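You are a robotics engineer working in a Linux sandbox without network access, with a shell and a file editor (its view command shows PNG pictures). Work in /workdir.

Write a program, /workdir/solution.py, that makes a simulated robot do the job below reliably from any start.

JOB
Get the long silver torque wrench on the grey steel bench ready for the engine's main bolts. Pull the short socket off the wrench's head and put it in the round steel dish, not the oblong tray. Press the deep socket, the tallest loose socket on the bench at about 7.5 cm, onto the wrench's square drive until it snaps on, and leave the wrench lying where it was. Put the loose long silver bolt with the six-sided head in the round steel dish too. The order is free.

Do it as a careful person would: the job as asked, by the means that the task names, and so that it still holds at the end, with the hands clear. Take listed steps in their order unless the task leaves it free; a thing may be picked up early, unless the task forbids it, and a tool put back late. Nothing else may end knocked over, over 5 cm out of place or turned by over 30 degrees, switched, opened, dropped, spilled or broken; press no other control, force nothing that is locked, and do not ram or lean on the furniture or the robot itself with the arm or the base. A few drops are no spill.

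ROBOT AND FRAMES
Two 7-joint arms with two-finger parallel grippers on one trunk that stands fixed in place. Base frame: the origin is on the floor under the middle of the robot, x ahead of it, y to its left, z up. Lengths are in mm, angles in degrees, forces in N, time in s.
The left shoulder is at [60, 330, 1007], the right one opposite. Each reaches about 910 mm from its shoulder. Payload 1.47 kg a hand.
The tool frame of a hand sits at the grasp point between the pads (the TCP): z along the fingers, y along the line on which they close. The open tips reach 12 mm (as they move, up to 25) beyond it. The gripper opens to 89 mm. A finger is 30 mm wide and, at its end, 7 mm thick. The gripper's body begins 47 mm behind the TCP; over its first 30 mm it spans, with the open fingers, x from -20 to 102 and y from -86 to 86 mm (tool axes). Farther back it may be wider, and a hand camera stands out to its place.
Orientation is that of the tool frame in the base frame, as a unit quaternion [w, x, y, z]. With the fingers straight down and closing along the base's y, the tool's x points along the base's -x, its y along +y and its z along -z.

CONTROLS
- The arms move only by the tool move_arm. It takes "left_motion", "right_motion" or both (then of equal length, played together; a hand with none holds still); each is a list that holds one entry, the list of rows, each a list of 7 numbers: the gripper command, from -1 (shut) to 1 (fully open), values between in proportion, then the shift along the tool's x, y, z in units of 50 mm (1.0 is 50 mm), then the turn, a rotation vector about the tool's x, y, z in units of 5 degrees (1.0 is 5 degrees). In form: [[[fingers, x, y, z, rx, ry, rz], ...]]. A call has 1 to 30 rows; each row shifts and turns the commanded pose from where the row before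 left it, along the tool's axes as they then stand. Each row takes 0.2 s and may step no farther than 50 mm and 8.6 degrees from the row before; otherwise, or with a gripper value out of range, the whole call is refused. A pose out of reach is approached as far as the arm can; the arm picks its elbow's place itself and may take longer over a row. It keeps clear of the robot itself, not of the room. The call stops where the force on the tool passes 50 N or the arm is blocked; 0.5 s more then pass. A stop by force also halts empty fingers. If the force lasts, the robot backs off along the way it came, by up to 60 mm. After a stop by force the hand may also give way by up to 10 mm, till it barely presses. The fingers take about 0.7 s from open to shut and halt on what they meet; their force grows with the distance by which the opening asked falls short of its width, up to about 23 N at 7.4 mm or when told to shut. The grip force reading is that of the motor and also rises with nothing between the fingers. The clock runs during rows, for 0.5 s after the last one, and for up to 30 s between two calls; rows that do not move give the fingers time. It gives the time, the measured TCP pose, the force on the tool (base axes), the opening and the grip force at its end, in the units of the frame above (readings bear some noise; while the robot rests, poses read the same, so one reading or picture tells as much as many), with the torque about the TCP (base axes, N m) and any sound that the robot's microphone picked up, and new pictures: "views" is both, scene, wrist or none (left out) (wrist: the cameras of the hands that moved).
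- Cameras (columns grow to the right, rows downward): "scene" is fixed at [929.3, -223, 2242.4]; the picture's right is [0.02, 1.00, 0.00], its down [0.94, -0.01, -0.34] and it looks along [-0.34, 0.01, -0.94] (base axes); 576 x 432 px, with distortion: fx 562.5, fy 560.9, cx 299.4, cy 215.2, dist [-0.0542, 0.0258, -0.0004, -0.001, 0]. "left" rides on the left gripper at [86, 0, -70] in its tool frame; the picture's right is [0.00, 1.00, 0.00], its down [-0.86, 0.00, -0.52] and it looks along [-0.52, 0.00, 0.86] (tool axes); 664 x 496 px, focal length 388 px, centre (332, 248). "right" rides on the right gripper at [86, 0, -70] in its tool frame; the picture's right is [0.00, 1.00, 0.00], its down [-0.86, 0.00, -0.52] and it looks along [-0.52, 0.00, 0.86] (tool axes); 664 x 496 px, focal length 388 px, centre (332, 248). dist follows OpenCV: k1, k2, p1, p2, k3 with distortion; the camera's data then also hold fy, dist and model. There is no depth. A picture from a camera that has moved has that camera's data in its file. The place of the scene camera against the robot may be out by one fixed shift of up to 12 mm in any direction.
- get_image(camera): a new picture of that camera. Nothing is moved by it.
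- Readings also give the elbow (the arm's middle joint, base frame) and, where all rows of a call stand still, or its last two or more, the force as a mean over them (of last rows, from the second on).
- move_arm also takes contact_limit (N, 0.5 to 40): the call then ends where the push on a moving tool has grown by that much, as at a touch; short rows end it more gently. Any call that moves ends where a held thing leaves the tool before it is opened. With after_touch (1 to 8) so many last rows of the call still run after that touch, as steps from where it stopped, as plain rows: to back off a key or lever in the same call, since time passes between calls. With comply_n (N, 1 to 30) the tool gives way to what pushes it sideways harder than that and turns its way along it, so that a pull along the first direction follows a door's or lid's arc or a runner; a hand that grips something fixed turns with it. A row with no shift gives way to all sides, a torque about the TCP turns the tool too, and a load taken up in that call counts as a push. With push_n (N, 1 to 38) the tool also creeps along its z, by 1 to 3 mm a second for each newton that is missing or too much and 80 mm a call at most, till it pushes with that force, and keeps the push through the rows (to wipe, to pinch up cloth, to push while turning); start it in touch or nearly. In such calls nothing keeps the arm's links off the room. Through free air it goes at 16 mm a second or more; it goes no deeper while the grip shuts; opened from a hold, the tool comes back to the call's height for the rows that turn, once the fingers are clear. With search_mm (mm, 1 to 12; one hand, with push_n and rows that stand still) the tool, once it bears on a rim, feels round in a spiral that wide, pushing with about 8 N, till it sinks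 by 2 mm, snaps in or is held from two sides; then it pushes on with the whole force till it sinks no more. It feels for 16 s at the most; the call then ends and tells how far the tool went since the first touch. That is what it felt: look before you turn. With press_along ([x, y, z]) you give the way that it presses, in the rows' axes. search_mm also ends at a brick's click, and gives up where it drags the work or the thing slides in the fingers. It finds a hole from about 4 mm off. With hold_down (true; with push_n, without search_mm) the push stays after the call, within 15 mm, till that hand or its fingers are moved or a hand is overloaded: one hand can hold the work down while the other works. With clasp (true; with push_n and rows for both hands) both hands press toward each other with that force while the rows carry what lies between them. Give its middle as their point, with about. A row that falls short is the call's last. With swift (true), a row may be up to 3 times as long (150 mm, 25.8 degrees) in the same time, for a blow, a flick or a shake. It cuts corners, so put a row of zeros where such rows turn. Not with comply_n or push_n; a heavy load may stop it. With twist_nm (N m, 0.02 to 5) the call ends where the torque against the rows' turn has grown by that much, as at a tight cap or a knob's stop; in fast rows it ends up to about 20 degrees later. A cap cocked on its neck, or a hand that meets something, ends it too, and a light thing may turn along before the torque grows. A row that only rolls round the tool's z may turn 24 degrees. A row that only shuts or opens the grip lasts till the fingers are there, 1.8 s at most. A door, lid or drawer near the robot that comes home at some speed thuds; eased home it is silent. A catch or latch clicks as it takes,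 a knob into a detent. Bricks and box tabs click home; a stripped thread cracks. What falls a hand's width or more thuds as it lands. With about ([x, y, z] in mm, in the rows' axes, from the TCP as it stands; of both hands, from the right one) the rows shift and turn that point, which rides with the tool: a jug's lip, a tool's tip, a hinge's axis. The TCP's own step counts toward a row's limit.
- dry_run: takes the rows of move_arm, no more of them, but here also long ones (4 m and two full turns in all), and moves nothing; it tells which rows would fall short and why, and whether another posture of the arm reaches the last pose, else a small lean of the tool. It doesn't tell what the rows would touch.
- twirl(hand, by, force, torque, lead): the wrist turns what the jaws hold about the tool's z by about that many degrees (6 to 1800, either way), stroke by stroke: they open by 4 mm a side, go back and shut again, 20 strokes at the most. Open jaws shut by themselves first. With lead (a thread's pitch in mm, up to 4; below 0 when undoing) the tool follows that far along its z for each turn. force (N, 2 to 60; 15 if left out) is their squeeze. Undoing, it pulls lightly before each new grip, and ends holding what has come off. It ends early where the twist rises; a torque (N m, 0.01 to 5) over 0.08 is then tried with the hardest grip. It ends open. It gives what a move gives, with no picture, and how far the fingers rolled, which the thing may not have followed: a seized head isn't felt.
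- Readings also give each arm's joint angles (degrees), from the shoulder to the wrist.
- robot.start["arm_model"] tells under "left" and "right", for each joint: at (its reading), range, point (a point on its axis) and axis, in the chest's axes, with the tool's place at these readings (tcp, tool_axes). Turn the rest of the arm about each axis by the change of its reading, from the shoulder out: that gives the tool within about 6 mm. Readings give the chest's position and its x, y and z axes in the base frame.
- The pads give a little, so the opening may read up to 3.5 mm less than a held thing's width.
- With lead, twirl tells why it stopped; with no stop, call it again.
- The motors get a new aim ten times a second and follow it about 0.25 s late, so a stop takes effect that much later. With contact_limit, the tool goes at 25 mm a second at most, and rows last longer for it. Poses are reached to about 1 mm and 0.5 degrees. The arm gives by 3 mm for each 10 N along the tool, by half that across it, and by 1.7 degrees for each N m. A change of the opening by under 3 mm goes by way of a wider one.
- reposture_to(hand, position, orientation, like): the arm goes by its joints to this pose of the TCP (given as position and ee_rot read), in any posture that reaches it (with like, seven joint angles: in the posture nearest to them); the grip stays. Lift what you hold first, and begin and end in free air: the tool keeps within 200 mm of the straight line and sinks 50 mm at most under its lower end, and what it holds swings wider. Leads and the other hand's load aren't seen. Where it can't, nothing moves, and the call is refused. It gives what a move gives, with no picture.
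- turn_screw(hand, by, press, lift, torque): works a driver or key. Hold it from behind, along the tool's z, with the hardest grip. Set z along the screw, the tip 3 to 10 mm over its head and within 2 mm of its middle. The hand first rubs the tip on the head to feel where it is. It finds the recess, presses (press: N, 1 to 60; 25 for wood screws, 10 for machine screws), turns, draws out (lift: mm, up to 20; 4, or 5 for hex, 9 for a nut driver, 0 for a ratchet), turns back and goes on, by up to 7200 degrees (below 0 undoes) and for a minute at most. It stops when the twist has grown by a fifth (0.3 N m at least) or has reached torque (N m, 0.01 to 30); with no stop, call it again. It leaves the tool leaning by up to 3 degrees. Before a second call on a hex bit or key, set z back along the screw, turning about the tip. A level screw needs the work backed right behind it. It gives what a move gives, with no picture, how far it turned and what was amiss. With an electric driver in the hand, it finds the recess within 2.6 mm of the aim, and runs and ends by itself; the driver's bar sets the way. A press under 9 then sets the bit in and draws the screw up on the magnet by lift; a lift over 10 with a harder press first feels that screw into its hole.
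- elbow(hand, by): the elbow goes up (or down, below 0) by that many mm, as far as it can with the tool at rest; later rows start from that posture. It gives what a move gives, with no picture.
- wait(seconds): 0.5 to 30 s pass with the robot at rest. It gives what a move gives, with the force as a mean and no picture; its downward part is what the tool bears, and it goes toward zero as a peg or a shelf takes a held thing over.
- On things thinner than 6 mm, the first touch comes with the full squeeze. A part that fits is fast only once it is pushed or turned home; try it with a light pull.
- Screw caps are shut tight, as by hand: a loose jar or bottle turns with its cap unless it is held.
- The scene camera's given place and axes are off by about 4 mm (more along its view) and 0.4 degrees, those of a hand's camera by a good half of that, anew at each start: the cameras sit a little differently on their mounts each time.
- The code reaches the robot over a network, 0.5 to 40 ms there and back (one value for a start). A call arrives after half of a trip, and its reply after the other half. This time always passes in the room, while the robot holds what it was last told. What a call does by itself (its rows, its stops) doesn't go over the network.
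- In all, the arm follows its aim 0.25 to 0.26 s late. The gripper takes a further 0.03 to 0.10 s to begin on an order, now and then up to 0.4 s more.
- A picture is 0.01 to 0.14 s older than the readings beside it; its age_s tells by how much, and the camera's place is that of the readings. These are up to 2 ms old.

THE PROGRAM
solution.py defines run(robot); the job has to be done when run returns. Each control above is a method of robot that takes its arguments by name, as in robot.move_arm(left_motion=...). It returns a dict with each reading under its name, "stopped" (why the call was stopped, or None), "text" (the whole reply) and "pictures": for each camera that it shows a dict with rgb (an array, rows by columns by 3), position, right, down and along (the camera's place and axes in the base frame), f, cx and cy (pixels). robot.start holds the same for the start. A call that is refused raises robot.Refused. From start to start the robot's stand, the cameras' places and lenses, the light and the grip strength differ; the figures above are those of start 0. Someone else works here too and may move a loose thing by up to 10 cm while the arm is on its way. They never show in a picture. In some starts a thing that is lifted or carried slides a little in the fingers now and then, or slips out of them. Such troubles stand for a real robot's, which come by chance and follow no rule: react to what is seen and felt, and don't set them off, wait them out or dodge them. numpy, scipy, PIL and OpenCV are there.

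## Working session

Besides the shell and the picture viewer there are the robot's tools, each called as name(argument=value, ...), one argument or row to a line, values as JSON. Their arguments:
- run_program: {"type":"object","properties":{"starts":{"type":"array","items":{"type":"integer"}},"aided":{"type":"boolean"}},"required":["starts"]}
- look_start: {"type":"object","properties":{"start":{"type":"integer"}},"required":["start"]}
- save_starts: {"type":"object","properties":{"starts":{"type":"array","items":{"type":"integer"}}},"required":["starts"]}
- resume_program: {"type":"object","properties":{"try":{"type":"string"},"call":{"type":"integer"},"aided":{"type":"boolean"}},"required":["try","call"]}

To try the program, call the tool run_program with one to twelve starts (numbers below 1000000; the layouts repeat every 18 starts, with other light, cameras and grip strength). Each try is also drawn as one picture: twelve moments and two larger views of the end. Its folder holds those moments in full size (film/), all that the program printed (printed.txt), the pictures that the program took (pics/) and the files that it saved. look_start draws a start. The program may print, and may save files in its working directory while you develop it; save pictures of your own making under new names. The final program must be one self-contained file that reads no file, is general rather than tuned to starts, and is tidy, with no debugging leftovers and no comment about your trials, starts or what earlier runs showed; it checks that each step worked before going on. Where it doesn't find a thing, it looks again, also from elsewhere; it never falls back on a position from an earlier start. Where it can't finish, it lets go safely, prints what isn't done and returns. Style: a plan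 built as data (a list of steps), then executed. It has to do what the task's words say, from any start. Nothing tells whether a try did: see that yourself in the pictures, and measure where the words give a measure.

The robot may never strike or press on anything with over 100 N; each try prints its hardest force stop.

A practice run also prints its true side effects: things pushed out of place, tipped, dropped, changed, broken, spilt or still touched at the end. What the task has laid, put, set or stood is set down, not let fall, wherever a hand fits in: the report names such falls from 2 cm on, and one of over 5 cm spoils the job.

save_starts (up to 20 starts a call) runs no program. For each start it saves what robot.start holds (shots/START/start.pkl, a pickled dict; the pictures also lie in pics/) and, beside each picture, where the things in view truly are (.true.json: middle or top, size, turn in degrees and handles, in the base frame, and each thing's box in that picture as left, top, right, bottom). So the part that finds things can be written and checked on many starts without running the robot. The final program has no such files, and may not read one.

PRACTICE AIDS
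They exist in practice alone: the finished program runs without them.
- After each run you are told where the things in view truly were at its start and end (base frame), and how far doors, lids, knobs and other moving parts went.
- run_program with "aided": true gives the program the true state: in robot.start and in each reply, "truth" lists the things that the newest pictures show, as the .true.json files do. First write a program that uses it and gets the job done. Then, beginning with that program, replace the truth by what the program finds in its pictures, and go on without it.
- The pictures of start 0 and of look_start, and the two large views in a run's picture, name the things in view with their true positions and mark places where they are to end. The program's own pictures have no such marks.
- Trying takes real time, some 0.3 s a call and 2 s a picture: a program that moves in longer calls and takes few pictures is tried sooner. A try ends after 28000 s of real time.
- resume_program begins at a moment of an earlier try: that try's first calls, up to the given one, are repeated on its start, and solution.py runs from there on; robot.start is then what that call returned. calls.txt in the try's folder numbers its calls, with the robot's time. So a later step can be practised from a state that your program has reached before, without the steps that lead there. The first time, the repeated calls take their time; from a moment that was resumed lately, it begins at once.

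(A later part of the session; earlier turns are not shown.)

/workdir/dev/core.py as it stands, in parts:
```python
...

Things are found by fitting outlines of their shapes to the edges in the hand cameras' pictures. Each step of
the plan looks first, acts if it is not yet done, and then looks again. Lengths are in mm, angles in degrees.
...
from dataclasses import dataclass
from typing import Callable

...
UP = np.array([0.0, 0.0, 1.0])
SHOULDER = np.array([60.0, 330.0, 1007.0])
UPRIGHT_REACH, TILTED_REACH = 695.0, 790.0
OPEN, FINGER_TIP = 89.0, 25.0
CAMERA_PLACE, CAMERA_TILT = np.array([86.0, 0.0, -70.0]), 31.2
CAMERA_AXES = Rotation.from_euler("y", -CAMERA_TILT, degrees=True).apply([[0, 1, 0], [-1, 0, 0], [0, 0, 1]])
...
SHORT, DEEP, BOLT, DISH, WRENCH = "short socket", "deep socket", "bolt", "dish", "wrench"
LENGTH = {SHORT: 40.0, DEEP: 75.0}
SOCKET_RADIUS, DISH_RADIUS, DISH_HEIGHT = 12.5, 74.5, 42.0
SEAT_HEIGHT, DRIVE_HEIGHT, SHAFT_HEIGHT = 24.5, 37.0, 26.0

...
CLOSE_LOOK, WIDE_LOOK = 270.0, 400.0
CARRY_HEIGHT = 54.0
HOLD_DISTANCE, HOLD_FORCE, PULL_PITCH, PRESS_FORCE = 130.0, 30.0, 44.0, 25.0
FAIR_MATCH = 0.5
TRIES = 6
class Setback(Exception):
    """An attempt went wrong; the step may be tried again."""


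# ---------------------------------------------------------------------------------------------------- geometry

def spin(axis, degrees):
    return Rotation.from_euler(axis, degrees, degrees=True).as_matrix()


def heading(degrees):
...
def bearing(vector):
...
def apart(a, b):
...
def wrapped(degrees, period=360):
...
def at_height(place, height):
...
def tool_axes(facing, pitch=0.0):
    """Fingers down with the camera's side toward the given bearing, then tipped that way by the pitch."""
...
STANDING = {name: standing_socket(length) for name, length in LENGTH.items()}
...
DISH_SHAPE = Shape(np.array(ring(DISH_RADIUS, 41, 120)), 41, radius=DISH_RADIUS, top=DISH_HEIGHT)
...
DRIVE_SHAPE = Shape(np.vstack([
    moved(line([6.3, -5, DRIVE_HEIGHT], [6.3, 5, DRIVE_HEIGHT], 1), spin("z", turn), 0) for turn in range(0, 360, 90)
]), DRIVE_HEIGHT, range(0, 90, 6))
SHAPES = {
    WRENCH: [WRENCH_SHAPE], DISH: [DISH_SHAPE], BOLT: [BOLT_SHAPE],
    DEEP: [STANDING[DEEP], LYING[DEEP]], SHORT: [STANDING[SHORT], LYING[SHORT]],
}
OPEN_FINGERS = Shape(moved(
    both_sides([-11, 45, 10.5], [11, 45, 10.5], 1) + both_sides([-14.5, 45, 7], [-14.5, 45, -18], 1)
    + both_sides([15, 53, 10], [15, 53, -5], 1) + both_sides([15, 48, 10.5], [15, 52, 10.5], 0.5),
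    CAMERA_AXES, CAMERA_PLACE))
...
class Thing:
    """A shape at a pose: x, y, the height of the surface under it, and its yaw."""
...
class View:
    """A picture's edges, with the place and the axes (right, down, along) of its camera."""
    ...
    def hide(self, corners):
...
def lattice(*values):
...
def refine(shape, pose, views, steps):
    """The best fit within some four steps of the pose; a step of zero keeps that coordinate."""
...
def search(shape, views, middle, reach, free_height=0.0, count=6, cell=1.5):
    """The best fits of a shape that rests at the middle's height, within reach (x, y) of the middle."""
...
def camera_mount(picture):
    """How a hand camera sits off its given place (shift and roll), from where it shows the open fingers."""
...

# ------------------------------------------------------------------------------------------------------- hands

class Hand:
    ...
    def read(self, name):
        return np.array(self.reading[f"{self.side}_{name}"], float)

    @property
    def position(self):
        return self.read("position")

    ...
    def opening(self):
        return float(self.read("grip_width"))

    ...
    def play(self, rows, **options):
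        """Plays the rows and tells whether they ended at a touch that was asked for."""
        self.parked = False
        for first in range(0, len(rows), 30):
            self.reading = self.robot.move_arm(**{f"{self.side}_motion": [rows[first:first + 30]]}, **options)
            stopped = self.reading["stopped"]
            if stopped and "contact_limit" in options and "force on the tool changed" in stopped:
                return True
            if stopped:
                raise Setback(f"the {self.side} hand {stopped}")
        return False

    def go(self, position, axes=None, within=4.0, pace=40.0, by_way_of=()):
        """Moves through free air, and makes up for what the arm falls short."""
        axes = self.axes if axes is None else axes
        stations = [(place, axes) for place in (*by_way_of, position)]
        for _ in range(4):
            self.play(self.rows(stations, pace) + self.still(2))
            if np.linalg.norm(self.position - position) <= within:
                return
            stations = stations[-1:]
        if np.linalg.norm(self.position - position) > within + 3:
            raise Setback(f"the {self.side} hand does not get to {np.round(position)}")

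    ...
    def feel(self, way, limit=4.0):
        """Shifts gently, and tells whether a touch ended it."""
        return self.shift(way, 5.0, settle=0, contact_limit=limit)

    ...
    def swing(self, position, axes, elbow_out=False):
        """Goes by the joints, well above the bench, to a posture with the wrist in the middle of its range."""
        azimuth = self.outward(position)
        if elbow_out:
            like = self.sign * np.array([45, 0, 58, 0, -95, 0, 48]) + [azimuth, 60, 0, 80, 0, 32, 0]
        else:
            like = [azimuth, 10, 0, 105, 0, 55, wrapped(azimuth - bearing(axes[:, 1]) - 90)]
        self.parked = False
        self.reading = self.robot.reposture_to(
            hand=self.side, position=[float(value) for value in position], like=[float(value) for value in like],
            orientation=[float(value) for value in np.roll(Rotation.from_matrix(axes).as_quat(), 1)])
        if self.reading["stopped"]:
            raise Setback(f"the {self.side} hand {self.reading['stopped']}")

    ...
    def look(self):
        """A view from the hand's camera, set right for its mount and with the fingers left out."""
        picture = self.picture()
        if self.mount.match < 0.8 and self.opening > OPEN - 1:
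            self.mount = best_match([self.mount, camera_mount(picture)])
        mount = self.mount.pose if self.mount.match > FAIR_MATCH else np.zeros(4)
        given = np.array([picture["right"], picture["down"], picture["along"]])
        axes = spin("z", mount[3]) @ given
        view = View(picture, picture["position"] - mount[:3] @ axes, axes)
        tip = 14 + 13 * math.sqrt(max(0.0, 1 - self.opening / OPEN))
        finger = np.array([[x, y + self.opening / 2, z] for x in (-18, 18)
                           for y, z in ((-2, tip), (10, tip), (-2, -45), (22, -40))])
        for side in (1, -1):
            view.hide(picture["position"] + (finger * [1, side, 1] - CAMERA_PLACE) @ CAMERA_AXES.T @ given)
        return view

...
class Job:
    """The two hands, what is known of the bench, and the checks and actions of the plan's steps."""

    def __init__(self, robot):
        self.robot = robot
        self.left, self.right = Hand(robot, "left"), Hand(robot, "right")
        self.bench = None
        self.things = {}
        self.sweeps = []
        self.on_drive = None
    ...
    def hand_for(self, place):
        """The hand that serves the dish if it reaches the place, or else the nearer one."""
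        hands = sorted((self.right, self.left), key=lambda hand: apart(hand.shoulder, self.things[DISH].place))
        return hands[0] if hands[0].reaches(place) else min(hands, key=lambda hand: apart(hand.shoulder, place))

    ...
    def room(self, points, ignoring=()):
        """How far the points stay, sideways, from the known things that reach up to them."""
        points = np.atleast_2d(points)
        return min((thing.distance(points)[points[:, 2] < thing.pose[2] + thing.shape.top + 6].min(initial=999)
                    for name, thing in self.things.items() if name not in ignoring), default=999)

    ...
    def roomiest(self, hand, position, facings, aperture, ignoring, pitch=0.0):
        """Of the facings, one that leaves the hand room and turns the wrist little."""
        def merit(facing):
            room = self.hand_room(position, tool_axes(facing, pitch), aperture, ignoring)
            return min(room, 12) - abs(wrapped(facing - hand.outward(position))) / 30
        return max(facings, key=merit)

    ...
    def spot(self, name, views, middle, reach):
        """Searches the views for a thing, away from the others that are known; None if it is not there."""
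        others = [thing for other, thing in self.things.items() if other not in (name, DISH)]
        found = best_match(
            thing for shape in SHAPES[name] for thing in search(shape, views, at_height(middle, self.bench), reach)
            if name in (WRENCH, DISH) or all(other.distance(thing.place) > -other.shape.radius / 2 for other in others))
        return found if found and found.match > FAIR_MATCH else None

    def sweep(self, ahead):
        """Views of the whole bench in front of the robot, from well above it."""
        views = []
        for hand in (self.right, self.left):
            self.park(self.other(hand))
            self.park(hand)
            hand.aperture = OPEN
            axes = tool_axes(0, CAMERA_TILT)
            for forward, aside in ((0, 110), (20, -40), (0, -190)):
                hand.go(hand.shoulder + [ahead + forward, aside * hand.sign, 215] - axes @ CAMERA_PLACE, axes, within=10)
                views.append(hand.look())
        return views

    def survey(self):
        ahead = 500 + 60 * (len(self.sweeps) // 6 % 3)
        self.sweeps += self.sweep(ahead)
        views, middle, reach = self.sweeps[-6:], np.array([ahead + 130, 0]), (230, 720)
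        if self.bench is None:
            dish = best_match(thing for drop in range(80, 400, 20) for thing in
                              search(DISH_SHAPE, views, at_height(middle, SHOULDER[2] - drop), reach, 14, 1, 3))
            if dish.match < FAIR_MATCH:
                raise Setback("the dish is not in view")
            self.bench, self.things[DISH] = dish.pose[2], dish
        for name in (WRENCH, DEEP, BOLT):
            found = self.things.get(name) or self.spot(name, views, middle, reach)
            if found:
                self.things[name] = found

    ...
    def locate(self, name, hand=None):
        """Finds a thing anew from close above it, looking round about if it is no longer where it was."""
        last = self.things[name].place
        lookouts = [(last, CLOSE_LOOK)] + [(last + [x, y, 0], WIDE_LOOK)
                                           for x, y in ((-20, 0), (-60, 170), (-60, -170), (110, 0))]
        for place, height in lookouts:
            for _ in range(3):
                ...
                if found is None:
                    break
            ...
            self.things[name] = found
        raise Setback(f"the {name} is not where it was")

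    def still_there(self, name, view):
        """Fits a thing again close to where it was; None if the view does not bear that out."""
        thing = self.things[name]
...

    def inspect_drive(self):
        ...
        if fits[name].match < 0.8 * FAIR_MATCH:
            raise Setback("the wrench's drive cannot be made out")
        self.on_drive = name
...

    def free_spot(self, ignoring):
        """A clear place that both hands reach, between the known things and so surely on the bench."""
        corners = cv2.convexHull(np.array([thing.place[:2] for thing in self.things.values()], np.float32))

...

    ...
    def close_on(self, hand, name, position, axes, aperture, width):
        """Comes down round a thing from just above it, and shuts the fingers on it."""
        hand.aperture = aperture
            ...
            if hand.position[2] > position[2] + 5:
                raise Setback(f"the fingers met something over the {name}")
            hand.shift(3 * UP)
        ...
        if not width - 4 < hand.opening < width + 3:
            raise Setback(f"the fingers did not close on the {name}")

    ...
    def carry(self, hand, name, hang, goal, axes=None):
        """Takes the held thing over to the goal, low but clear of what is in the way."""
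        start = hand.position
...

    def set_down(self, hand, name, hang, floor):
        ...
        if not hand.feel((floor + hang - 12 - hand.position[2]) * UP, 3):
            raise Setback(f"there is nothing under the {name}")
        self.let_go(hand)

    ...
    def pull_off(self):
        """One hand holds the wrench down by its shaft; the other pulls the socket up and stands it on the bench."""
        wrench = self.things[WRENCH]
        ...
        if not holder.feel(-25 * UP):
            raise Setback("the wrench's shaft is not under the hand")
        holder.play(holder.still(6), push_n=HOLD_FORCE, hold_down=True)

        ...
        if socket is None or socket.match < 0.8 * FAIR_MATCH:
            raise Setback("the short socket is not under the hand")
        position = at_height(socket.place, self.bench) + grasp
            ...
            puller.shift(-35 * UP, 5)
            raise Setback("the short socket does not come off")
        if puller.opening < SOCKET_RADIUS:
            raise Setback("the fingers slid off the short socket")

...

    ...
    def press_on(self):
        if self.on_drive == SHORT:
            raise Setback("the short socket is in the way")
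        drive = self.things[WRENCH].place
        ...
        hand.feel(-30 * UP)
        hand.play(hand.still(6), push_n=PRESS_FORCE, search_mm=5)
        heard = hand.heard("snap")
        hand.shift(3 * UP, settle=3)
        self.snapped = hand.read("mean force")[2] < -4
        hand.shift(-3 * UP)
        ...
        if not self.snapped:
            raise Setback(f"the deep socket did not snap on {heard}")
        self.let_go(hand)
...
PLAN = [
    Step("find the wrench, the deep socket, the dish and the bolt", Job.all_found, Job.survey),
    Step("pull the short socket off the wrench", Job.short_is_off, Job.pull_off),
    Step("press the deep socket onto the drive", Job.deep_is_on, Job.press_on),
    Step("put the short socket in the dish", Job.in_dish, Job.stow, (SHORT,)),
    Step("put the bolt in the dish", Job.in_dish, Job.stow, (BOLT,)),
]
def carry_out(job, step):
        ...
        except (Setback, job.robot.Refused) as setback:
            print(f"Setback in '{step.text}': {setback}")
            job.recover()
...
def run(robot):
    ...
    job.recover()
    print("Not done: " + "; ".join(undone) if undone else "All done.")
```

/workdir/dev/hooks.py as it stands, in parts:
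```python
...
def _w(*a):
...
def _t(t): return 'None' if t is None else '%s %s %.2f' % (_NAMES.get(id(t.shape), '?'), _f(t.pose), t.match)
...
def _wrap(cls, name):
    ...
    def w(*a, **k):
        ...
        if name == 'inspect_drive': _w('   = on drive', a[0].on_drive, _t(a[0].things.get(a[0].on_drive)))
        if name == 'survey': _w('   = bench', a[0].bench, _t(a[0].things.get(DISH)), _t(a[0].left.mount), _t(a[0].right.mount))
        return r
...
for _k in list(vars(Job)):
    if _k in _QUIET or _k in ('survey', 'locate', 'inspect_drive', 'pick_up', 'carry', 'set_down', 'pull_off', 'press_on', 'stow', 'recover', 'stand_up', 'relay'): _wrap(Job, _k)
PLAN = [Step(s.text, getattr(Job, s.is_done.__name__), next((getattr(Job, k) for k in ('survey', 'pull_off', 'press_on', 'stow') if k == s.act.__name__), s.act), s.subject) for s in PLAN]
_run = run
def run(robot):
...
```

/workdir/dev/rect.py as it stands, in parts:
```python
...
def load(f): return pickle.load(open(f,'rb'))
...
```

View /workdir/runs/011_start0/film.png

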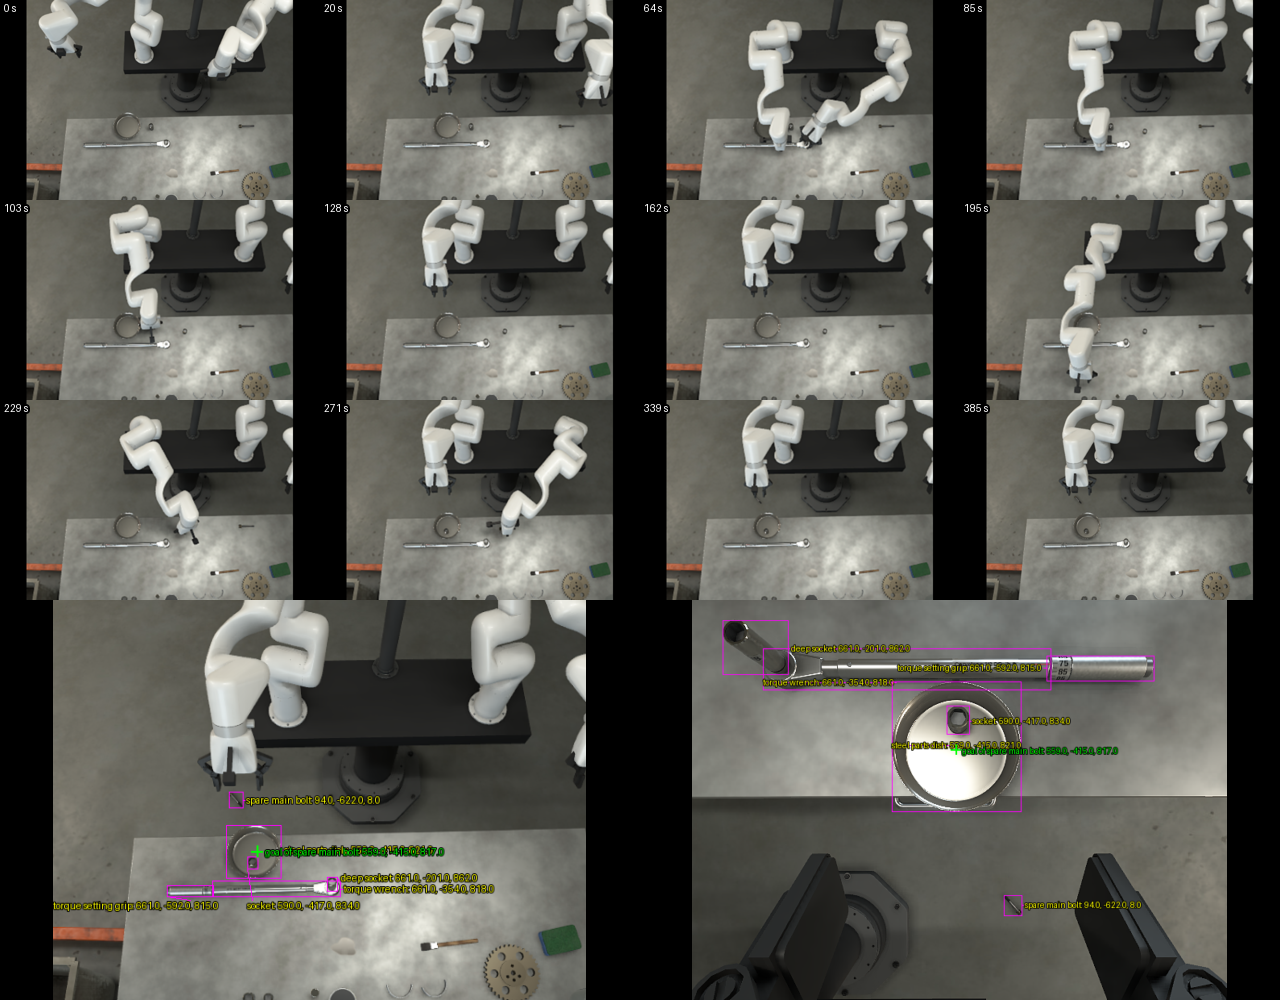

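```bash
cd /workdir; python3 - <<'E'
import re
s=open('dev/core.py').read()
head=s[:s.index('# ------------------------------------------------------------------------------------------------------- hands')]
head=head.replace('SOCKET_RADIUS, DISH_RADIUS, DISH_HEIGHT = 12.5, 74.5, 42.0','SOCKET_RADIUS, DISH_RADIUS, DISH_HEIGHT, DISH_FLOOR = 12.7, 74.5, 42.0, 14.0')
open('dev/p1.py','w').write(head)
E
cat > dev/p2.py <<'E'
# ------------------------------------------------------------------------------------------------------- hands

class Hand:
    """One arm with its gripper and its camera. Its orientation is given as a facing and a pitch (see tool_axes)."""

    def __init__(self, robot, side):
        self.robot, self.side, self.reading = robot, side, robot.start
        self.sign = 1 if side == "left" else -1
        self.shoulder = SHOULDER * [1, self.sign, 1]
        self.aperture = OPEN
        self.mount = Thing(OPEN_FINGERS, np.zeros(4))
        self.parked = False

    def read(self, name):
        return np.array(self.reading[f"{self.side}_{name}"], float)

    @property
    def position(self):
        return self.read("position")

    @property
    def axes(self):
        return Rotation.from_quat(np.roll(self.read("ee_rot"), -1)).as_matrix()

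    @property
    def attitude(self):
        facing = bearing(self.axes[:, 1]) + 90
        return facing, math.degrees(math.atan2(self.axes[:, 2] @ heading(facing), -self.axes[2, 2]))

    @property
    def opening(self):
        return float(self.read("grip_width"))

    @property
    def holding(self):
        return self.aperture == 0 and self.opening > 5

    def outward(self, place):
        return bearing(place[:2] - self.shoulder[:2])

    def reaches(self, place):
        return apart(place, self.shoulder) <= UPRIGHT_REACH

    def row(self, shift=(0, 0, 0), turn=(0, 0, 0)):
        return [float(value) for value in (2 * self.aperture / OPEN - 1, *np.divide(shift, 50), *np.divide(turn, 5))]

    def rows(self, goal, attitude, pace):
        """Rows from the present pose to the goal; the wrist turns by way of the middle of its range."""
        start, goal_attitude = np.array(self.attitude), np.array(attitude, float)
        for pair, place in ((start, self.position), (goal_attitude, goal)):
            pair[0] = self.outward(place) + wrapped(pair[0] - self.outward(place))
        way = goal - self.position
        count = math.ceil(max(np.linalg.norm(way) / pace, np.linalg.norm(goal_attitude - start) / 7, 1))
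        frames = [self.axes] + [tool_axes(*pair) for pair in np.linspace(start, goal_attitude, count + 1)[1:]]
        return [self.row(before.T @ way / count, Rotation.from_matrix(before.T @ after).as_rotvec(degrees=True))
                for before, after in itertools.pairwise(frames)]

    def play(self, rows, **options):
        """Plays the rows and tells whether they ended at a touch, or at the end of a search, as was asked for."""
        self.parked = False
        for first in range(0, len(rows), 30):
            self.reading = self.robot.move_arm(**{f"{self.side}_motion": [rows[first:first + 30]]}, **options)
            stopped = self.reading["stopped"]
            if stopped and ("search_mm" in options or "changed by as much as was asked" in stopped):
                return True
            if stopped:
                raise Setback(f"the {self.side} hand {stopped}")
        return False

    def go(self, position, attitude=None, within=4.0, pace=40.0):
        """Moves through free air, and makes up for what the arm falls short."""
        attitude = attitude or self.attitude
        for _ in range(3):
            self.play(self.rows(position, attitude, pace) + [self.row()] * 2)
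            if np.linalg.norm(self.position - position) <= within:
                return
        if np.linalg.norm(self.position - position) > within + 3:
            raise Setback(f"the {self.side} hand does not get to {np.round(position)}")

    def shift(self, way, pace=25.0, settle=1, **options):
        count = math.ceil(max(np.linalg.norm(way) / pace, 1))
        return self.play([self.row(self.axes.T @ way / count)] * count + [self.row()] * settle, **options)

    def feel(self, way, limit=4.0):
        """Shifts gently, and tells whether a touch ended it."""
        return self.shift(way, 4.0, settle=0, contact_limit=limit)

    def push(self, force, **options):
        self.play([self.row()] * 6, push_n=force, **options)

    def fingers(self, aperture):
        self.aperture = aperture
        self.play([self.row()])

    def swing(self, position, attitude, elbow_out=False):
        """Goes by the joints, well above the bench, to a posture with the wrist in the middle of its range."""
        azimuth = self.outward(position)
        if elbow_out:
            like = self.sign * np.array([45, 0, 58, 0, -95, 0, 48]) + [azimuth, 60, 0, 80, 0, 32, 0]
        else:
            like = [azimuth, 10, 0, 105, 0, 55, wrapped(azimuth - attitude[0])]
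        orientation = np.roll(Rotation.from_matrix(tool_axes(*attitude)).as_quat(), 1)
        self.parked = False
        self.reading = self.robot.reposture_to(
            hand=self.side, position=position.tolist(), orientation=orientation.tolist(), like=np.array(like).tolist())
        if self.reading["stopped"]:
            raise Setback(f"the {self.side} hand {self.reading['stopped']}")

    def rise(self, height):
        if self.position[2] < height - 10:
            self.go(at_height(self.position, height), within=10)

    def picture(self):
        return self.robot.get_image(camera=self.side)["pictures"][self.side]

    def look(self):
        """A view from the hand's camera, set right for its mount and with the fingers left out."""
        picture = self.picture()
        if self.mount.match < 0.8 and self.opening > OPEN - 1:
            self.mount = best_match([self.mount, camera_mount(picture)])
        mount = self.mount.pose if self.mount.match > FAIR_MATCH else np.zeros(4)
        given = np.array([picture["right"], picture["down"], picture["along"]])
        axes = spin("z", mount[3]) @ given
        view = View(picture, picture["position"] - mount[:3] @ axes, axes)
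        tip = 14 + 13 * math.sqrt(max(0.0, 1 - self.opening / OPEN))
        finger = np.array([[x, y + self.opening / 2, z] for x in (-18, 18)
                           for y, z in ((-2, tip), (10, tip), (-2, -45), (22, -40))])
        for side in (1, -1):
            view.hide(picture["position"] + (finger * [1, side, 1] - CAMERA_PLACE) @ CAMERA_AXES.T @ given)
        return view

    def look_down(self, place, height):
        """A view straight down on the place from that height, or from as near to it as the arm gets."""
        attitude = self.outward(place), CAMERA_TILT
        distance = min(apart(place, self.shoulder), TILTED_REACH - 0.5 * max(0.0, height - SHOULDER[2] - 90))
        camera = at_height(self.shoulder + distance * heading(attitude[0]), height)
        self.aperture = OPEN
        self.go(camera - tool_axes(*attitude) @ CAMERA_PLACE, attitude, within=8)
        return self.look()


# --------------------------------------------------------------------------------------------------------- job

class Job:
    """The two hands, what is known of the bench, and the checks and actions of the plan's steps."""

    def __init__(self, robot):
        self.robot = robot
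        self.left, self.right = Hand(robot, "left"), Hand(robot, "right")
        self.bench = None
        self.things = {}
        self.surveys = 0
        self.load = None
        self.doubted = None
        self.on_drive = None
        self.snapped = False

    # ---- getting about

    def other(self, hand):
        return self.right if hand is self.left else self.left

    def hand_for(self, place):
        """The hand that serves the dish if it reaches the place, or else the nearer one."""
        hands = sorted((self.right, self.left), key=lambda hand: apart(hand.shoulder, self.things[DISH].place))
        return hands[0] if hands[0].reaches(place) else min(hands, key=lambda hand: apart(hand.shoulder, place))

    def park(self, hand):
        if not hand.parked:
            if self.bench is not None:
                hand.rise(self.bench + 170)
            hand.swing(hand.shoulder + [400, 90 * hand.sign, 90], (0, CAMERA_TILT))
            hand.parked = True

    def look_down(self, hand, place, height):
        self.park(self.other(hand))
        hand.rise(self.bench + 140)
        return hand.look_down(place, self.bench + height)

    def room(self, points, ignoring=()):
        """How far the points stay, sideways, from the known things that reach up to them."""
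        points = np.atleast_2d(points)
        return min((thing.distance(points)[points[:, 2] < thing.pose[2] + thing.shape.top + 6].min(initial=999)
                    for name, thing in self.things.items() if name not in ignoring), default=999)

    def roomiest(self, hand, position, facings, aperture, ignoring, pitch=0.0):
        """Of the facings, one that leaves the hand room and turns the wrist little."""
        fingers = [[x, side * (aperture / 2 + y), z] for x in (-15, 0, 15) for side in (-1, 1)
                   for y, z in ((0, FINGER_TIP), (8, FINGER_TIP), (14, -5), (28, -25))]
        parts = np.vstack([fingers, lattice(np.linspace(-20, 102, 8), np.linspace(-70, 70, 8), [-47])])

        def merit(facing):
            room = self.room(position + parts @ tool_axes(facing, pitch).T, ignoring)
            return min(room, 12) - (wrapped(facing - hand.outward(position)) / 55) ** 4
        return max(facings, key=merit)

    # ---- finding things

    def spot(self, name, views, middle, reach, least=FAIR_MATCH):
        """Searches the views for a thing, away from the others that are known; None if it is not there."""
        dish = self.things[DISH]
        small = name not in (WRENCH, DISH)
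        others = [thing for other, thing in self.things.items() if other != name and small]
        fits = []
        for shape in SHAPES[name]:
            fits += [fit for fit in search(shape, views, at_height(middle, self.bench), reach)
                     if not small or apart(fit.place, dish.place) > DISH_RADIUS]
            if small and apart(middle, dish.place) < max(reach) + DISH_RADIUS:
                fits += [fit for fit in search(shape, views, dish.place + DISH_FLOOR * UP, (55, 55), count=4)
                         if apart(fit.place, dish.place) < DISH_RADIUS - 15]
        found = best_match(fit for fit in fits
                           if all(other.distance(fit.place) > 5 - other.shape.radius * 0.4 for other in others if other is not dish))
        return found if found and found.match > least else None

    def sweep(self, ahead):
        """Views of the whole bench in front of the robot, from well above it."""
        views = []
        for hand in (self.right, self.left):
            self.park(self.other(hand))
            self.park(hand)
            hand.aperture = OPEN
            for forward, aside in ((0, 110), (20, -40), (0, -190)):
                camera = hand.shoulder + [ahead + forward, aside * hand.sign, 215]
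                hand.go(camera - tool_axes(0, CAMERA_TILT) @ CAMERA_PLACE, (0, CAMERA_TILT), within=10)
                views.append(hand.look())
        return views

    def survey(self):
        ahead = (500, 580, 420)[self.surveys % 3]
        self.surveys += 1
        views, middle, reach = self.sweep(ahead), np.array([ahead + 130, 0]), (230, 720)
        if self.bench is None:
            dish = best_match(thing for drop in range(80, 400, 20) for thing in
                              search(DISH_SHAPE, views, at_height(middle, SHOULDER[2] - drop), reach, 14, 1, 3))
            if dish.match < FAIR_MATCH:
                raise Setback("the dish is not in view")
            self.bench, self.things[DISH] = dish.pose[2], dish
        for name in (WRENCH, DEEP, BOLT):
            found = self.things.get(name) or self.spot(name, views, middle, reach)
            if found:
                self.things[name] = found

    def all_found(self):
        return all(name in self.things for name in (WRENCH, DEEP, BOLT, DISH))

    def locate(self, name, hand=None):
        """Finds a thing anew from close above it, looking round about if it is no longer where it was."""
        last = self.things[name].place
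        lookouts = [(last, CLOSE_LOOK)] + [(last + [x, y, 0], WIDE_LOOK)
                                           for x, y in ((-20, 0), (-60, 170), (-60, -170), (110, 0))]
        for place, height in lookouts:
            for _ in range(3):
                view = self.look_down(hand or self.hand_for(place), place, height)
                found = self.spot(name, [view], view.place, (0.55 * height, 0.7 * height),
                                  GOOD_MATCH if height == CLOSE_LOOK else FAIR_MATCH)
                if found is None:
                    break
                if height == CLOSE_LOOK and apart(found.place, place) < 30:
                    self.things[name] = found
                    return view
                place, height = found.place, CLOSE_LOOK
        found = self.spot(name, self.sweep(500), np.array([650, 0]), (250, 720))
        if found:
            self.things[name] = found
        raise Setback(f"the {name} is not where it was")

    def still_there(self, name, view):
        """Fits a thing again close to where it was; None if the view does not bear that out."""
        thing = self.things[name]
        found = refine(thing.shape, thing.pose, [view], [1, 1, 0, 0.5 if len(thing.shape.yaws) > 1 else 0])
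        return found if found.match > WEAK_MATCH else None

    def inspect_drive(self):
        """Looks at the wrench's head from two places and notes which socket, if any, sits on its drive."""
        views = [self.locate(WRENCH)]
        pose = self.things[WRENCH].pose
        views.append(self.look_down(self.hand_for(pose), pose[:3] + 55 * heading(pose[3]), CLOSE_LOOK))
        fits = {name: refine(shape, pose + [0, 0, SEAT_HEIGHT + 5, 0], views, [0.7, 0.7, 3, 0])
                for name, shape in STANDING.items()}
        fits[None] = best_match(refine(DRIVE_SHAPE, pose + [0, 0, 0, yaw], views, [0.5, 0.5, 0, 4])
                                for yaw in range(0, 90, 30))
        name = max(fits, key=lambda name: fits[name].match)
        if fits[name].match < WEAK_MATCH:
            raise Setback("the wrench's drive cannot be made out")
        self.on_drive = name
        if name:
            self.things[name] = fits[name]

    def free_spot(self, ignoring):
        """A clear place that both hands reach, between the known things and so surely on the bench."""
        corners = cv2.convexHull(np.array([thing.place[:2] for thing in self.things.values()], np.float32))

        def merit(place):
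            inside = cv2.pointPolygonTest(corners, (float(place[0]), float(place[1])), True)
            overreach = max(apart(place, hand.shoulder) for hand in (self.left, self.right)) - UPRIGHT_REACH + 15
            return min(self.room(place, ignoring), 130) + min(inside, 25) + 3 * min(inside, 0) - 5 * max(overreach, 0)
        return max(lattice(range(350, 700, 10), range(-150, 151, 10), [self.bench]), key=merit)

    # ---- handling things

    def close_on(self, hand, name, position):
        """Comes down round a thing from just above it, and shuts the fingers on it."""
        if hand.feel(position - hand.position):
            if hand.position[2] > position[2] + 5:
                raise Setback(f"the fingers met something over the {name}")
            hand.shift(3 * UP)
        hand.fingers(0)
        if not -4 < hand.opening - WIDTH[name] < 3:
            hand.fingers(min(max(hand.opening, WIDTH[name]) + 16, OPEN))
            raise Setback(f"the fingers did not close on the {name}")

    def pick_up(self, hand, name, pitch=0.0):
        """Takes hold of a thing from above, and notes how far its underside hangs below the tool."""
        thing = self.things[name]
        hand.aperture = WIDTH[name] + 22
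        if thing.shape is STANDING.get(name):
            position = thing.place + max(thing.shape.top - 15, FINGER_TIP + 4) * UP
            facings = hand.outward(position) + np.arange(-90, 91, 15)
        else:
            position = thing.place + (FINGER_TIP + 2) * UP + (6 if name == BOLT else 0) * heading(thing.pose[3])
            facings = thing.pose[3] + np.array([0, 180])
        attitude = self.roomiest(hand, position, facings, hand.aperture, [name]), pitch
        hand.go(at_height(position, thing.pose[2] + max(thing.shape.top, 45) + 40), attitude, within=1.5)
        seen_twice = self.doubted is not None and apart(self.doubted, thing.place) < 3
        if not self.still_there(name, hand.look()) and not seen_twice:
            self.doubted = thing.place.copy()
            raise Setback(f"the {name} is no longer seen under the hand")
        self.close_on(hand, name, position)
        self.load = Load(hand, name, hand.position[2] - thing.pose[2])

    def carry(self, goal, attitude=None):
        """Takes the held thing over to the goal, low but clear of what is in the way."""
        hand, name, hang = self.load
        start = hand.position
        path = np.linspace(start, at_height(goal, start[2]), int(apart(start, goal) / 10) + 2)
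        height = self.bench + CARRY_HEIGHT
        for other, thing in self.things.items():
            if other != name and thing.distance(path).min() < 45:
                height = max(height, thing.pose[2] + thing.shape.top + 12)
        try:
            hand.rise(height + hang + 8) if False else hand.go(at_height(start, height + hang), pace=15)
            hand.go(at_height(goal, height + hang), attitude, within=2.5, pace=20)
        finally:
            self.things[name].pose[:2] = hand.position[:2]

    def set_down(self, floor):
        """Lowers the held thing till it rests on a floor of that height, lets go and draws the hand up."""
        hand, name, hang = self.load
        if not hand.feel((floor + hang - 14 - hand.position[2]) * UP, 3):
            raise Setback(f"there is nothing under the {name}")
        if hand.position[2] > floor + hang + 16:
            raise Setback(f"the {name} met something on its way down")
        self.things[name].pose[2] = floor
        self.let_go(hand)

    def put_aside(self):
        self.carry(self.free_spot([self.load.name]))
        self.set_down(self.bench)

    def let_go(self, hand):
        self.load = None
        hand.fingers(min(hand.opening + 16, OPEN))
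        hand.shift(60 * UP, 12)

    # ---- the short socket comes off

    def short_is_off(self):
        self.inspect_drive()
        return self.on_drive != SHORT

    def hold_wrench(self, hand, shaft):
        """Presses the wrench on the bench with the shut fingers; the touch also tells the bench's height."""
        hand.aperture = 0
        hand.go(at_height(shaft, self.bench + 130), (self.things[WRENCH].pose[3], 0), pace=30)
        hand.go(at_height(shaft, self.bench + SHAFT_HEIGHT + FINGER_TIP + 15), within=1.5)
        if not hand.feel(-25 * UP):
            raise Setback("the wrench's shaft is not under the hand")
        error = hand.position[2] - SHAFT_HEIGHT - FINGER_TIP - self.bench
        if abs(error) < 7:
            self.bench += error
            for thing in self.things.values():
                thing.pose[2] += error
        hand.push(HOLD_FORCE, hold_down=True)

    def pull_off(self):
        """One hand holds the wrench down by its shaft; the other pulls the socket up and stands it on the bench."""
        wrench = self.things[WRENCH]
        shaft = wrench.place + HOLD_DISTANCE * heading(wrench.pose[3])
        holder = self.right if shaft[1] < wrench.place[1] else self.left
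        puller = self.other(holder)
        self.hold_wrench(holder, shaft)

        attitude = puller.outward(wrench.place), PULL_PITCH
        grasp = (SEAT_HEIGHT + 27) * UP - 6 * tool_axes(*attitude)[:, 2]
        puller.aperture = WIDTH[SHORT] + 24
        puller.swing(wrench.place + grasp + 130 * UP - 70 * heading(attitude[0]), attitude, elbow_out=True)
        puller.go(wrench.place + grasp + 60 * UP, attitude)
        socket = best_match(search(STANDING[SHORT], [puller.look()], wrench.place + SEAT_HEIGHT * UP, (15, 15)))
        if socket is None or socket.match < WEAK_MATCH:
            raise Setback("the short socket is not under the hand")
        position = at_height(socket.place, self.bench) + grasp
        puller.go(position + 40 * UP, attitude, within=1.5)
        self.close_on(puller, SHORT, position)
        start = puller.position[2]
        for _ in range(4):
            puller.shift(10 * UP, 2, settle=2)
            if puller.position[2] > start + 15:
                break
        else:
            puller.shift(-35 * UP, 5)
            raise Setback("the short socket does not come off")
        if not puller.holding:
            raise Setback("the fingers slid off the short socket")
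        self.load = Load(puller, SHORT, start - self.bench - SEAT_HEIGHT)
        self.put_aside()
        self.park(puller)
        holder.shift(70 * UP, 8)

    # ---- the deep socket goes on

    def deep_is_on(self):
        if self.snapped or self.on_drive is not None:
            self.inspect_drive()
        return self.snapped and self.on_drive == DEEP

    def holds_fast(self, hand):
        """Tries the held socket with a light pull."""
        for pulled in (3, 6):
            hand.shift(3 * UP, settle=3)
            if hand.read("mean force")[2] < -4.5:
                hand.shift(-pulled * UP)
                return True
        return False

    def press_on(self):
        if self.on_drive == SHORT:
            raise Setback("the short socket is in the way")
        drive = self.things[WRENCH].place
        hand = self.hand_for(drive)
        self.locate(DEEP, hand)
        self.pick_up(hand, DEEP)
        self.carry(drive, (self.things[WRENCH].pose[3] + 90, 0))
        self.still_there(WRENCH, hand.look())
        hand.go(at_height(drive, self.bench + DRIVE_HEIGHT + self.load.hang + 8), within=1)
        hand.feel(-30 * UP)
        hand.push(PRESS_FORCE, search_mm=5)
        self.snapped = self.holds_fast(hand)
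        if not self.snapped:
            raise Setback("the deep socket did not snap on")
        self.let_go(hand)

    # ---- things go in the dish

    def in_dish(self, name):
        view = self.locate(name)
        self.things[DISH] = self.still_there(DISH, view) or self.things[DISH]
        return apart(self.things[name].place, self.things[DISH].place) < DISH_RADIUS - 15

    def stow(self, name):
        """Puts a thing in the dish, or, if that is beyond this hand's reach, first where both hands get at it."""
        hand = self.hand_for(self.things[name].place)
        dish = self.things[DISH]
        self.pick_up(hand, name)
        if not hand.reaches(dish.place):
            return self.put_aside()
        facing = hand.outward(dish.place)
        if name == SHORT:
            goal = dish.place + 34 * heading(facing)
        else:
            away = bearing(dish.place - self.things[SHORT].place)
            goal = dish.place + 16 * heading(away)
            facing = hand.attitude[0] + wrapped(away + 90 - hand.attitude[0], 180)
        self.carry(goal, (facing, 0))
        if not self.still_there(DISH, hand.look()):
            raise Setback("the dish is not under the hand")
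        self.set_down(self.bench + DISH_FLOOR)

    # ---- after a setback, and at the end

    def clear_hands(self):
        """Stands a carried thing on a clear place, lets go of all else, and takes both hands away."""
        if self.load:
            self.load.hand.fingers(0)
            if self.load.hand.holding:
                self.put_aside()
            self.load = None
        for hand in (self.left, self.right):
            if hand.holding:
                self.let_go(hand)
        for hand in (self.left, self.right):
            self.park(hand)


@dataclass(frozen=True)
class Step:
    text: str
    is_done: Callable
    act: Callable
    subject: tuple = ()


PLAN = [
    Step("find the wrench, the deep socket, the dish and the bolt", Job.all_found, Job.survey),
    Step("pull the short socket off the wrench", Job.short_is_off, Job.pull_off),
    Step("press the deep socket onto the drive", Job.deep_is_on, Job.press_on),
    Step("put the short socket in the dish", Job.in_dish, Job.stow, (SHORT,)),
    Step("put the bolt in the dish", Job.in_dish, Job.stow, (BOLT,)),
]


def carry_out(job, step):
    for attempt in range(TRIES + 1):
        try:
            if step.is_done(job, *step.subject):
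                return True
            if attempt < TRIES:
                step.act(job, *step.subject)
        except (Setback, job.robot.Refused) as setback:
            print(f"Setback in '{step.text}': {setback}")
            job.clear_hands()
    return False


def run(robot):
    job = Job(robot)
    undone = [step.text for step in PLAN if not carry_out(job, step)]
    job.clear_hands()
    print("Not done: " + "; ".join(undone) if undone else "All done.")
E
python3 - <<'E'
s=open('/workdir/dev/p1.py').read()
s=s.replace('SEAT_HEIGHT, DRIVE_HEIGHT, SHAFT_HEIGHT = 24.5, 37.0, 26.0','SEAT_HEIGHT, DRIVE_HEIGHT, SHAFT_HEIGHT = 24.5, 37.0, 25.0')
s=s.replace('LENGTH = {SHORT: 40.0, DEEP: 75.0}','LENGTH = {SHORT: 40.0, DEEP: 75.0}\nWIDTH = {SHORT: 25.4, DEEP: 25.4, BOLT: 11.0}')
s=s.replace('FAIR_MATCH = 0.5','WEAK_MATCH, FAIR_MATCH, GOOD_MATCH = 0.35, 0.48, 0.56')
s=s.replace('from typing import Callable','from typing import Callable, NamedTuple')
s=s.replace('''    """An attempt went wrong; the step may be tried again."""
''','''    """An attempt went wrong; the step may be tried again."""


class Load(NamedTuple):
    """What a hand carries, and how far its underside hangs below the tool."""
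    hand: "Hand"
    name: str
    hang: float
''')
open('/workdir/dev/p1.py','w').write(s)
h=open('/workdir/dev/hooks.py').read()
h=h.replace("'recover'","'clear_hands'")
h=h.replace("if name == 'survey':","if name == 'clear_hands' or name == 'pull_off': _w('   = bench', a[0].bench)\n        if name == 'survey':")
h=h.replace("_run = run","""_bm = best_match
def best_match(things):
    things = sorted(things, key=lambda t: -t.match)
    if things and id(things[0].shape) in _NAMES:
        o = next((t for t in things if apart(t.place, things[0].place) > 12), None)
        _w('     best', _t(things[0]), '| next', _t(o))
    return _bm(things)
_run = run""")
open('/workdir/dev/hooks.py','w').write(h)
E
cat > dev/mk.sh <<'E'
#!/bin/bash
cd /workdir; cat dev/p1.py dev/p2.py > dev/core.py; cat dev/core.py dev/hooks.py $1 > solution.py; python3 -c "import solution" && rm -f log.txt
E
dev/mk.sh
```

```text
(no output)
```

run_program(
  starts=[1,4,7,10,11,13],
  aided=true,
)

```text
start 1: the program ran to its end; ended at 188 s after 103 calls; force stops 0; side effects: parts dish was pushed out of place; socket is still touched; picture: runs/012_start1/film.png
truly, at the start (base frame, mm): torque wrench middle [660.0, -253.0, 818.0], turned -90.0 degrees; spare main bolt middle [569.0, 362.0, 808.0], turned 0.0 degrees; steel parts dish middle [559.0, -315.0, 821.0], turned -90.0 degrees; deep socket middle [570.0, -180.0, 837.0], turned -90.0 degrees; socket middle [660.0, -100.0, 845.0], turned -90.0 degrees; torque setting grip middle [660.0, -491.0, 815.0], turned to 200.0 degrees (shut 0.0, open 300.0)
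truly, at the end (base frame, mm): torque wrench middle [665.0, -252.0, 818.0], turned -91.0 degrees; spare main bolt middle [569.0, 362.0, 808.0], turned 0.0 degrees; steel parts dish middle [567.0, -397.0, 821.0], turned -97.0 degrees; socket middle [590.0, 39.0, 820.0], turned -123.0 degrees; deep socket middle [667.0, -99.0, 862.0], turned -108.0 degrees; paste brush middle [820.0, 212.0, 805.0], turned -85.0 degrees; gasket drawer middle [691.0, 275.0, 682.0], slid to 0.0 (shut 0.0, open 360.0); main bearing shell middle [937.0, 70.0, 810.0], turned 0.0 degrees; main bearing shell middle [936.0, 164.0, 810.0], turned 15.0 degrees; fastener drawer middle [691.0, -295.0, 682.0], slid to 0.0 (shut 0.0, open 360.0); moly paste tin middle [960.0, -80.0, 814.0], turned -90.0 degrees; new valve lifter middle [935.0, -150.0, 824.0], turned -90.0 degrees
truly, parts that move: torque setting grip turns from 0 (shut) to 300 (open) degrees: 200 at the start, 200 to 200.2 on the way, 200.1 at the end; fastener drawer slides from 0 (shut) to 360 (open) mm: 0 at the start, 0 to 0 on the way, 0 at the end; gasket drawer slides from 0 (shut) to 360 (open) mm: 0 at the start, 0 to 0 on the way, 0 at the end
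Setback in 'press the deep socket onto the drive': the right hand stopped in row 2 (right hand): the held thing left the tool; the commanded pose is now the measured one
Setback in 'press the deep socket onto the drive': the right hand stopped in row 6 (right hand): the held thing left the tool; the commanded pose is now the measured one
Setback in 'put the short socket in the dish': the dish is not under the hand
 in carry_out
    job.clear_hands()
    ~~~~~~~~~~~~~~~^^
  File "solution.py", line 866, in w
    try: r = fn(*a, **k)
             ~~^^^^^^^^^
  File "solution.py", line 781, in clear_hands
    self.put_aside()
    ~~~~~~~~~~~~~~^^
  File "solution.py", line 654, in put_aside
    self.set_down(self.bench)
    ~~~~~~~~~~~~~^^^^^^^^^^^^
  File "solution.py", line 866, in w
    try: r = fn(*a, **k)
             ~~^^^^^^^^^
  File "solution.py", line 648, in set_down
    raise Setback(f"the {name} met something on its way down")
<run_path>.Setback: the short socket met something on its way down

start 4: the program ran to its end; ended at 160 s after 83 calls; force stops 0; side effects: parts dish was pushed out of place; socket is still touched; picture: runs/012_start4/film.png
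truly, at the start (base frame, mm): torque wrench middle [660.0, -253.0, 818.0], turned -90.0 degrees; spare main bolt middle [569.0, 362.0, 808.0], turned 0.0 degrees; steel parts dish middle [559.0, -315.0, 821.0], turned -90.0 degrees; deep socket middle [570.0, -180.0, 837.0], turned -90.0 degrees; socket middle [660.0, -100.0, 845.0], turned -90.0 degrees
truly, at the end (base frame, mm): torque wrench middle [664.0, -248.0, 818.0], turned -91.0 degrees; spare main bolt middle [569.0, 362.0, 808.0], turned 0.0 degrees; steel parts dish middle [535.0, -381.0, 821.0], turned -110.0 degrees; socket middle [593.0, 42.0, 820.0], turned -121.0 degrees; deep socket middle [666.0, -95.0, 862.0], turned -108.0 degrees; paste brush middle [820.0, 212.0, 805.0], turned -85.0 degrees; gasket drawer middle [691.0, 275.0, 682.0], slid to 0.0 (shut 0.0, open 360.0); main bearing shell middle [937.0, 70.0, 810.0], turned 0.0 degrees; main bearing shell middle [936.0, 164.0, 810.0], turned 15.0 degrees; moly paste tin middle [960.0, -80.0, 814.0], turned -90.0 degrees; new valve lifter middle [935.0, -150.0, 824.0], turned -90.0 degrees
truly, parts that move: torque setting grip turns from 0 (shut) to 300 (open) degrees: 200 at the start, 200 to 200.2 on the way, 200.1 at the end; fastener drawer slides from 0 (shut) to 360 (open) mm: 0 at the start, 0 to 0 on the way, 0 at the end; gasket drawer slides from 0 (shut) to 360 (open) mm: 0 at the start, 0 to 0 on the way, 0 at the end
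Setback in 'put the short socket in the dish': the dish is not under the hand
 in carry_out
    job.clear_hands()
    ~~~~~~~~~~~~~~~^^
  File "solution.py", line 866, in w
    try: r = fn(*a, **k)
             ~~^^^^^^^^^
  File "solution.py", line 781, in clear_hands
    self.put_aside()
    ~~~~~~~~~~~~~~^^
  File "solution.py", line 654, in put_aside
    self.set_down(self.bench)
    ~~~~~~~~~~~~~^^^^^^^^^^^^
  File "solution.py", line 866, in w
    try: r = fn(*a, **k)
             ~~^^^^^^^^^
  File "solution.py", line 648, in set_down
    raise Setback(f"the {name} met something on its way down")
<run_path>.Setback: the short socket met something on its way down

start 7: the program ran to its end; ended at 257 s after 134 calls; force stops 0; side effects: none; picture: runs/012_start7/film.png
truly, at the start (base frame, mm): torque wrench middle [660.0, -253.0, 818.0], turned -90.0 degrees; spare main bolt middle [569.0, 362.0, 808.0], turned 0.0 degrees; steel parts dish middle [559.0, -315.0, 821.0], turned -90.0 degrees; deep socket middle [570.0, -180.0, 837.0], turned -90.0 degrees; socket middle [660.0, -100.0, 845.0], turned -90.0 degrees; torque setting grip middle [660.0, -491.0, 815.0], turned to 200.0 degrees (shut 0.0, open 300.0)
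truly, at the end (base frame, mm): torque wrench middle [663.0, -252.0, 818.0], turned -90.0 degrees; spare main bolt middle [569.0, 362.0, 808.0], turned 0.0 degrees; steel parts dish middle [559.0, -315.0, 821.0], turned -90.0 degrees; socket middle [594.0, -313.0, 834.0], turned -124.0 degrees; torque setting grip middle [661.0, -490.0, 815.0], turned to 200.2 degrees (shut 0.0, open 300.0); deep socket middle [663.0, -99.0, 862.0], turned -107.0 degrees
truly, parts that move: torque setting grip turns from 0 (shut) to 300 (open) degrees: 200 at the start, 200 to 200.3 on the way, 200.2 at the end; fastener drawer slides from 0 (shut) to 360 (open) mm: 0 at the start, 0 to 0 on the way, 0 at the end; gasket drawer slides from 0 (shut) to 360 (open) mm: 0 at the start, 0 to 0 on the way, 0 at the end
Setback in 'put the bolt in the dish': the fingers met something over the bolt
Setback in 'put the bolt in the dish': the fingers met something over the bolt
Setback in 'put the bolt in the dish': the fingers met something over the bolt
Setback in 'put the bolt in the dish': the fingers met something over the bolt
Setback in 'put the bolt in the dish': the fingers met something over the bolt
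Setback in 'put the bolt in the dish': the fingers met something over the bolt
Not done: put the bolt in the dish

start 10: the program ran to its end; ended at 322 s after 181 calls; force stops 0; side effects: deep socket tipped; picture: runs/012_start10/film.png
truly, at the start (base frame, mm): torque wrench middle [660.0, -303.0, 818.0], turned -90.0 degrees; spare main bolt middle [569.0, 312.0, 808.0], turned 0.0 degrees; steel parts dish middle [559.0, -365.0, 821.0], turned -90.0 degrees; deep socket middle [570.0, -230.0, 837.0], turned -90.0 degrees; socket middle [660.0, -150.0, 845.0], turned -90.0 degrees; torque setting grip middle [660.0, -541.0, 815.0], turned to 200.0 degrees (shut 0.0, open 300.0); fastener drawer middle [691.0, -345.0, 682.0], slid to 0.0 (shut 0.0, open 360.0)
truly, at the end (base frame, mm): torque wrench middle [664.0, -302.0, 818.0], turned -91.0 degrees; spare main bolt middle [569.0, 312.0, 808.0], turned 0.0 degrees; steel parts dish middle [559.0, -365.0, 821.0], turned -89.0 degrees; socket middle [590.0, -367.0, 834.0], turned -124.0 degrees; deep socket middle [541.0, -256.0, 813.0], turned -40.0 degrees; torque setting grip middle [661.0, -540.0, 815.0], turned to 200.2 degrees (shut 0.0, open 300.0)
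truly, parts that move: torque setting grip turns from 0 (shut) to 300 (open) degrees: 200 at the start, 200 to 200.2 on the way, 200.2 at the end; fastener drawer slides from 0 (shut) to 360 (open) mm: 0 at the start, 0 to 0 on the way, 0 at the end; gasket drawer slides from 0 (shut) to 360 (open) mm: 0 at the start, 0 to 0 on the way, 0 at the end; tester reset button slides from 0 (shut) to 4 (open) mm: -0 at the start, -0 to -0 on the way, -0 at the end
Setback in 'press the deep socket onto the drive': the right hand does not get to [ 933. -371.  908.]
Setback in 'press the deep socket onto the drive': the right hand does not get to [ 933. -369.  908.]
Setback in 'press the deep socket onto the drive': the right hand does not get to [ 933. -369.  908.]
Setback in 'press the deep socket onto the drive': the right hand does not get to [ 933. -369.  908.]
Setback in 'press the deep socket onto the drive': the right hand does not get to [ 933. -369.  908.]
Setback in 'press the deep socket onto the drive': the right hand does not get to [ 933. -369.  908.]
Setback in 'put the bolt in the dish': the bolt is no longer seen under the hand
Setback in 'put the bolt in the dish': the fingers met something over the bolt
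Setback in 'put the bolt in the dish': the fingers met something over the bolt
Setback in 'put the bolt in the dish': the fingers met something over the bolt
Setback in 'put the bolt in the dish': the fingers met something over the bolt
Setback in 'put the bolt in the dish': the fingers met something over the bolt
Not done: press the deep socket onto the drive; put the bolt in the dish

start 11: the program ran to its end; ended at 221 s after 110 calls; force stops 0; side effects: none; picture: runs/012_start11/film.png
truly, at the start (base frame, mm): torque wrench middle [660.0, -253.0, 818.0], turned -90.0 degrees; spare main bolt middle [569.0, 362.0, 808.0], turned 0.0 degrees; steel parts dish middle [559.0, -315.0, 821.0], turned -90.0 degrees; socket middle [660.0, -100.0, 845.0], turned -90.0 degrees; deep socket middle [570.0, -180.0, 837.0], turned -90.0 degrees
truly, at the end (base frame, mm): torque wrench middle [664.0, -251.0, 818.0], turned -91.0 degrees; spare main bolt middle [545.0, -307.0, 822.0], turned -1.0 degrees; steel parts dish middle [559.0, -315.0, 821.0], turned -90.0 degrees; socket middle [590.0, -316.0, 834.0], turned -124.0 degrees; torque setting grip middle [661.0, -489.0, 815.0], turned to 200.1 degrees (shut 0.0, open 300.0); deep socket middle [665.0, -98.0, 862.0], turned -107.0 degrees
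truly, parts that move: torque setting grip turns from 0 (shut) to 300 (open) degrees: 200 at the start, 200 to 200.2 on the way, 200.1 at the end; fastener drawer slides from 0 (shut) to 360 (open) mm: 0 at the start, 0 to 0 on the way, 0 at the end; gasket drawer slides from 0 (shut) to 360 (open) mm: 0 at the start, 0 to 0 on the way, 0 at the end
All done.

start 13: the program ran to its end; ended at 225 s after 120 calls; force stops 0; side effects: none; picture: runs/012_start13/film.png
truly, at the start (base frame, mm): torque wrench middle [660.0, -303.0, 818.0], turned -90.0 degrees; spare main bolt middle [569.0, 312.0, 808.0], turned 0.0 degrees; steel parts dish middle [559.0, -365.0, 821.0], turned -90.0 degrees; deep socket middle [570.0, -230.0, 837.0], turned -90.0 degrees; socket middle [660.0, -150.0, 845.0], turned -90.0 degrees
truly, at the end (base frame, mm): torque wrench middle [663.0, -301.0, 818.0], turned -90.0 degrees; spare main bolt middle [546.0, -354.0, 822.0], turned -9.0 degrees; steel parts dish middle [559.0, -365.0, 821.0], turned -90.0 degrees; socket middle [597.0, -371.0, 834.0], turned -126.0 degrees; torque setting grip middle [661.0, -539.0, 815.0], turned to 200.1 degrees (shut 0.0, open 300.0); deep socket middle [664.0, -148.0, 862.0], turned -103.0 degrees
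truly, parts that move: torque setting grip turns from 0 (shut) to 300 (open) degrees: 200 at the start, 200 to 200.2 on the way, 200.1 at the end; fastener drawer slides from 0 (shut) to 360 (open) mm: 0 at the start, 0 to 0 on the way, 0 at the end; gasket drawer slides from 0 (shut) to 360 (open) mm: 0 at the start, 0 to 0 on the way, 0 at the end
All done.
```

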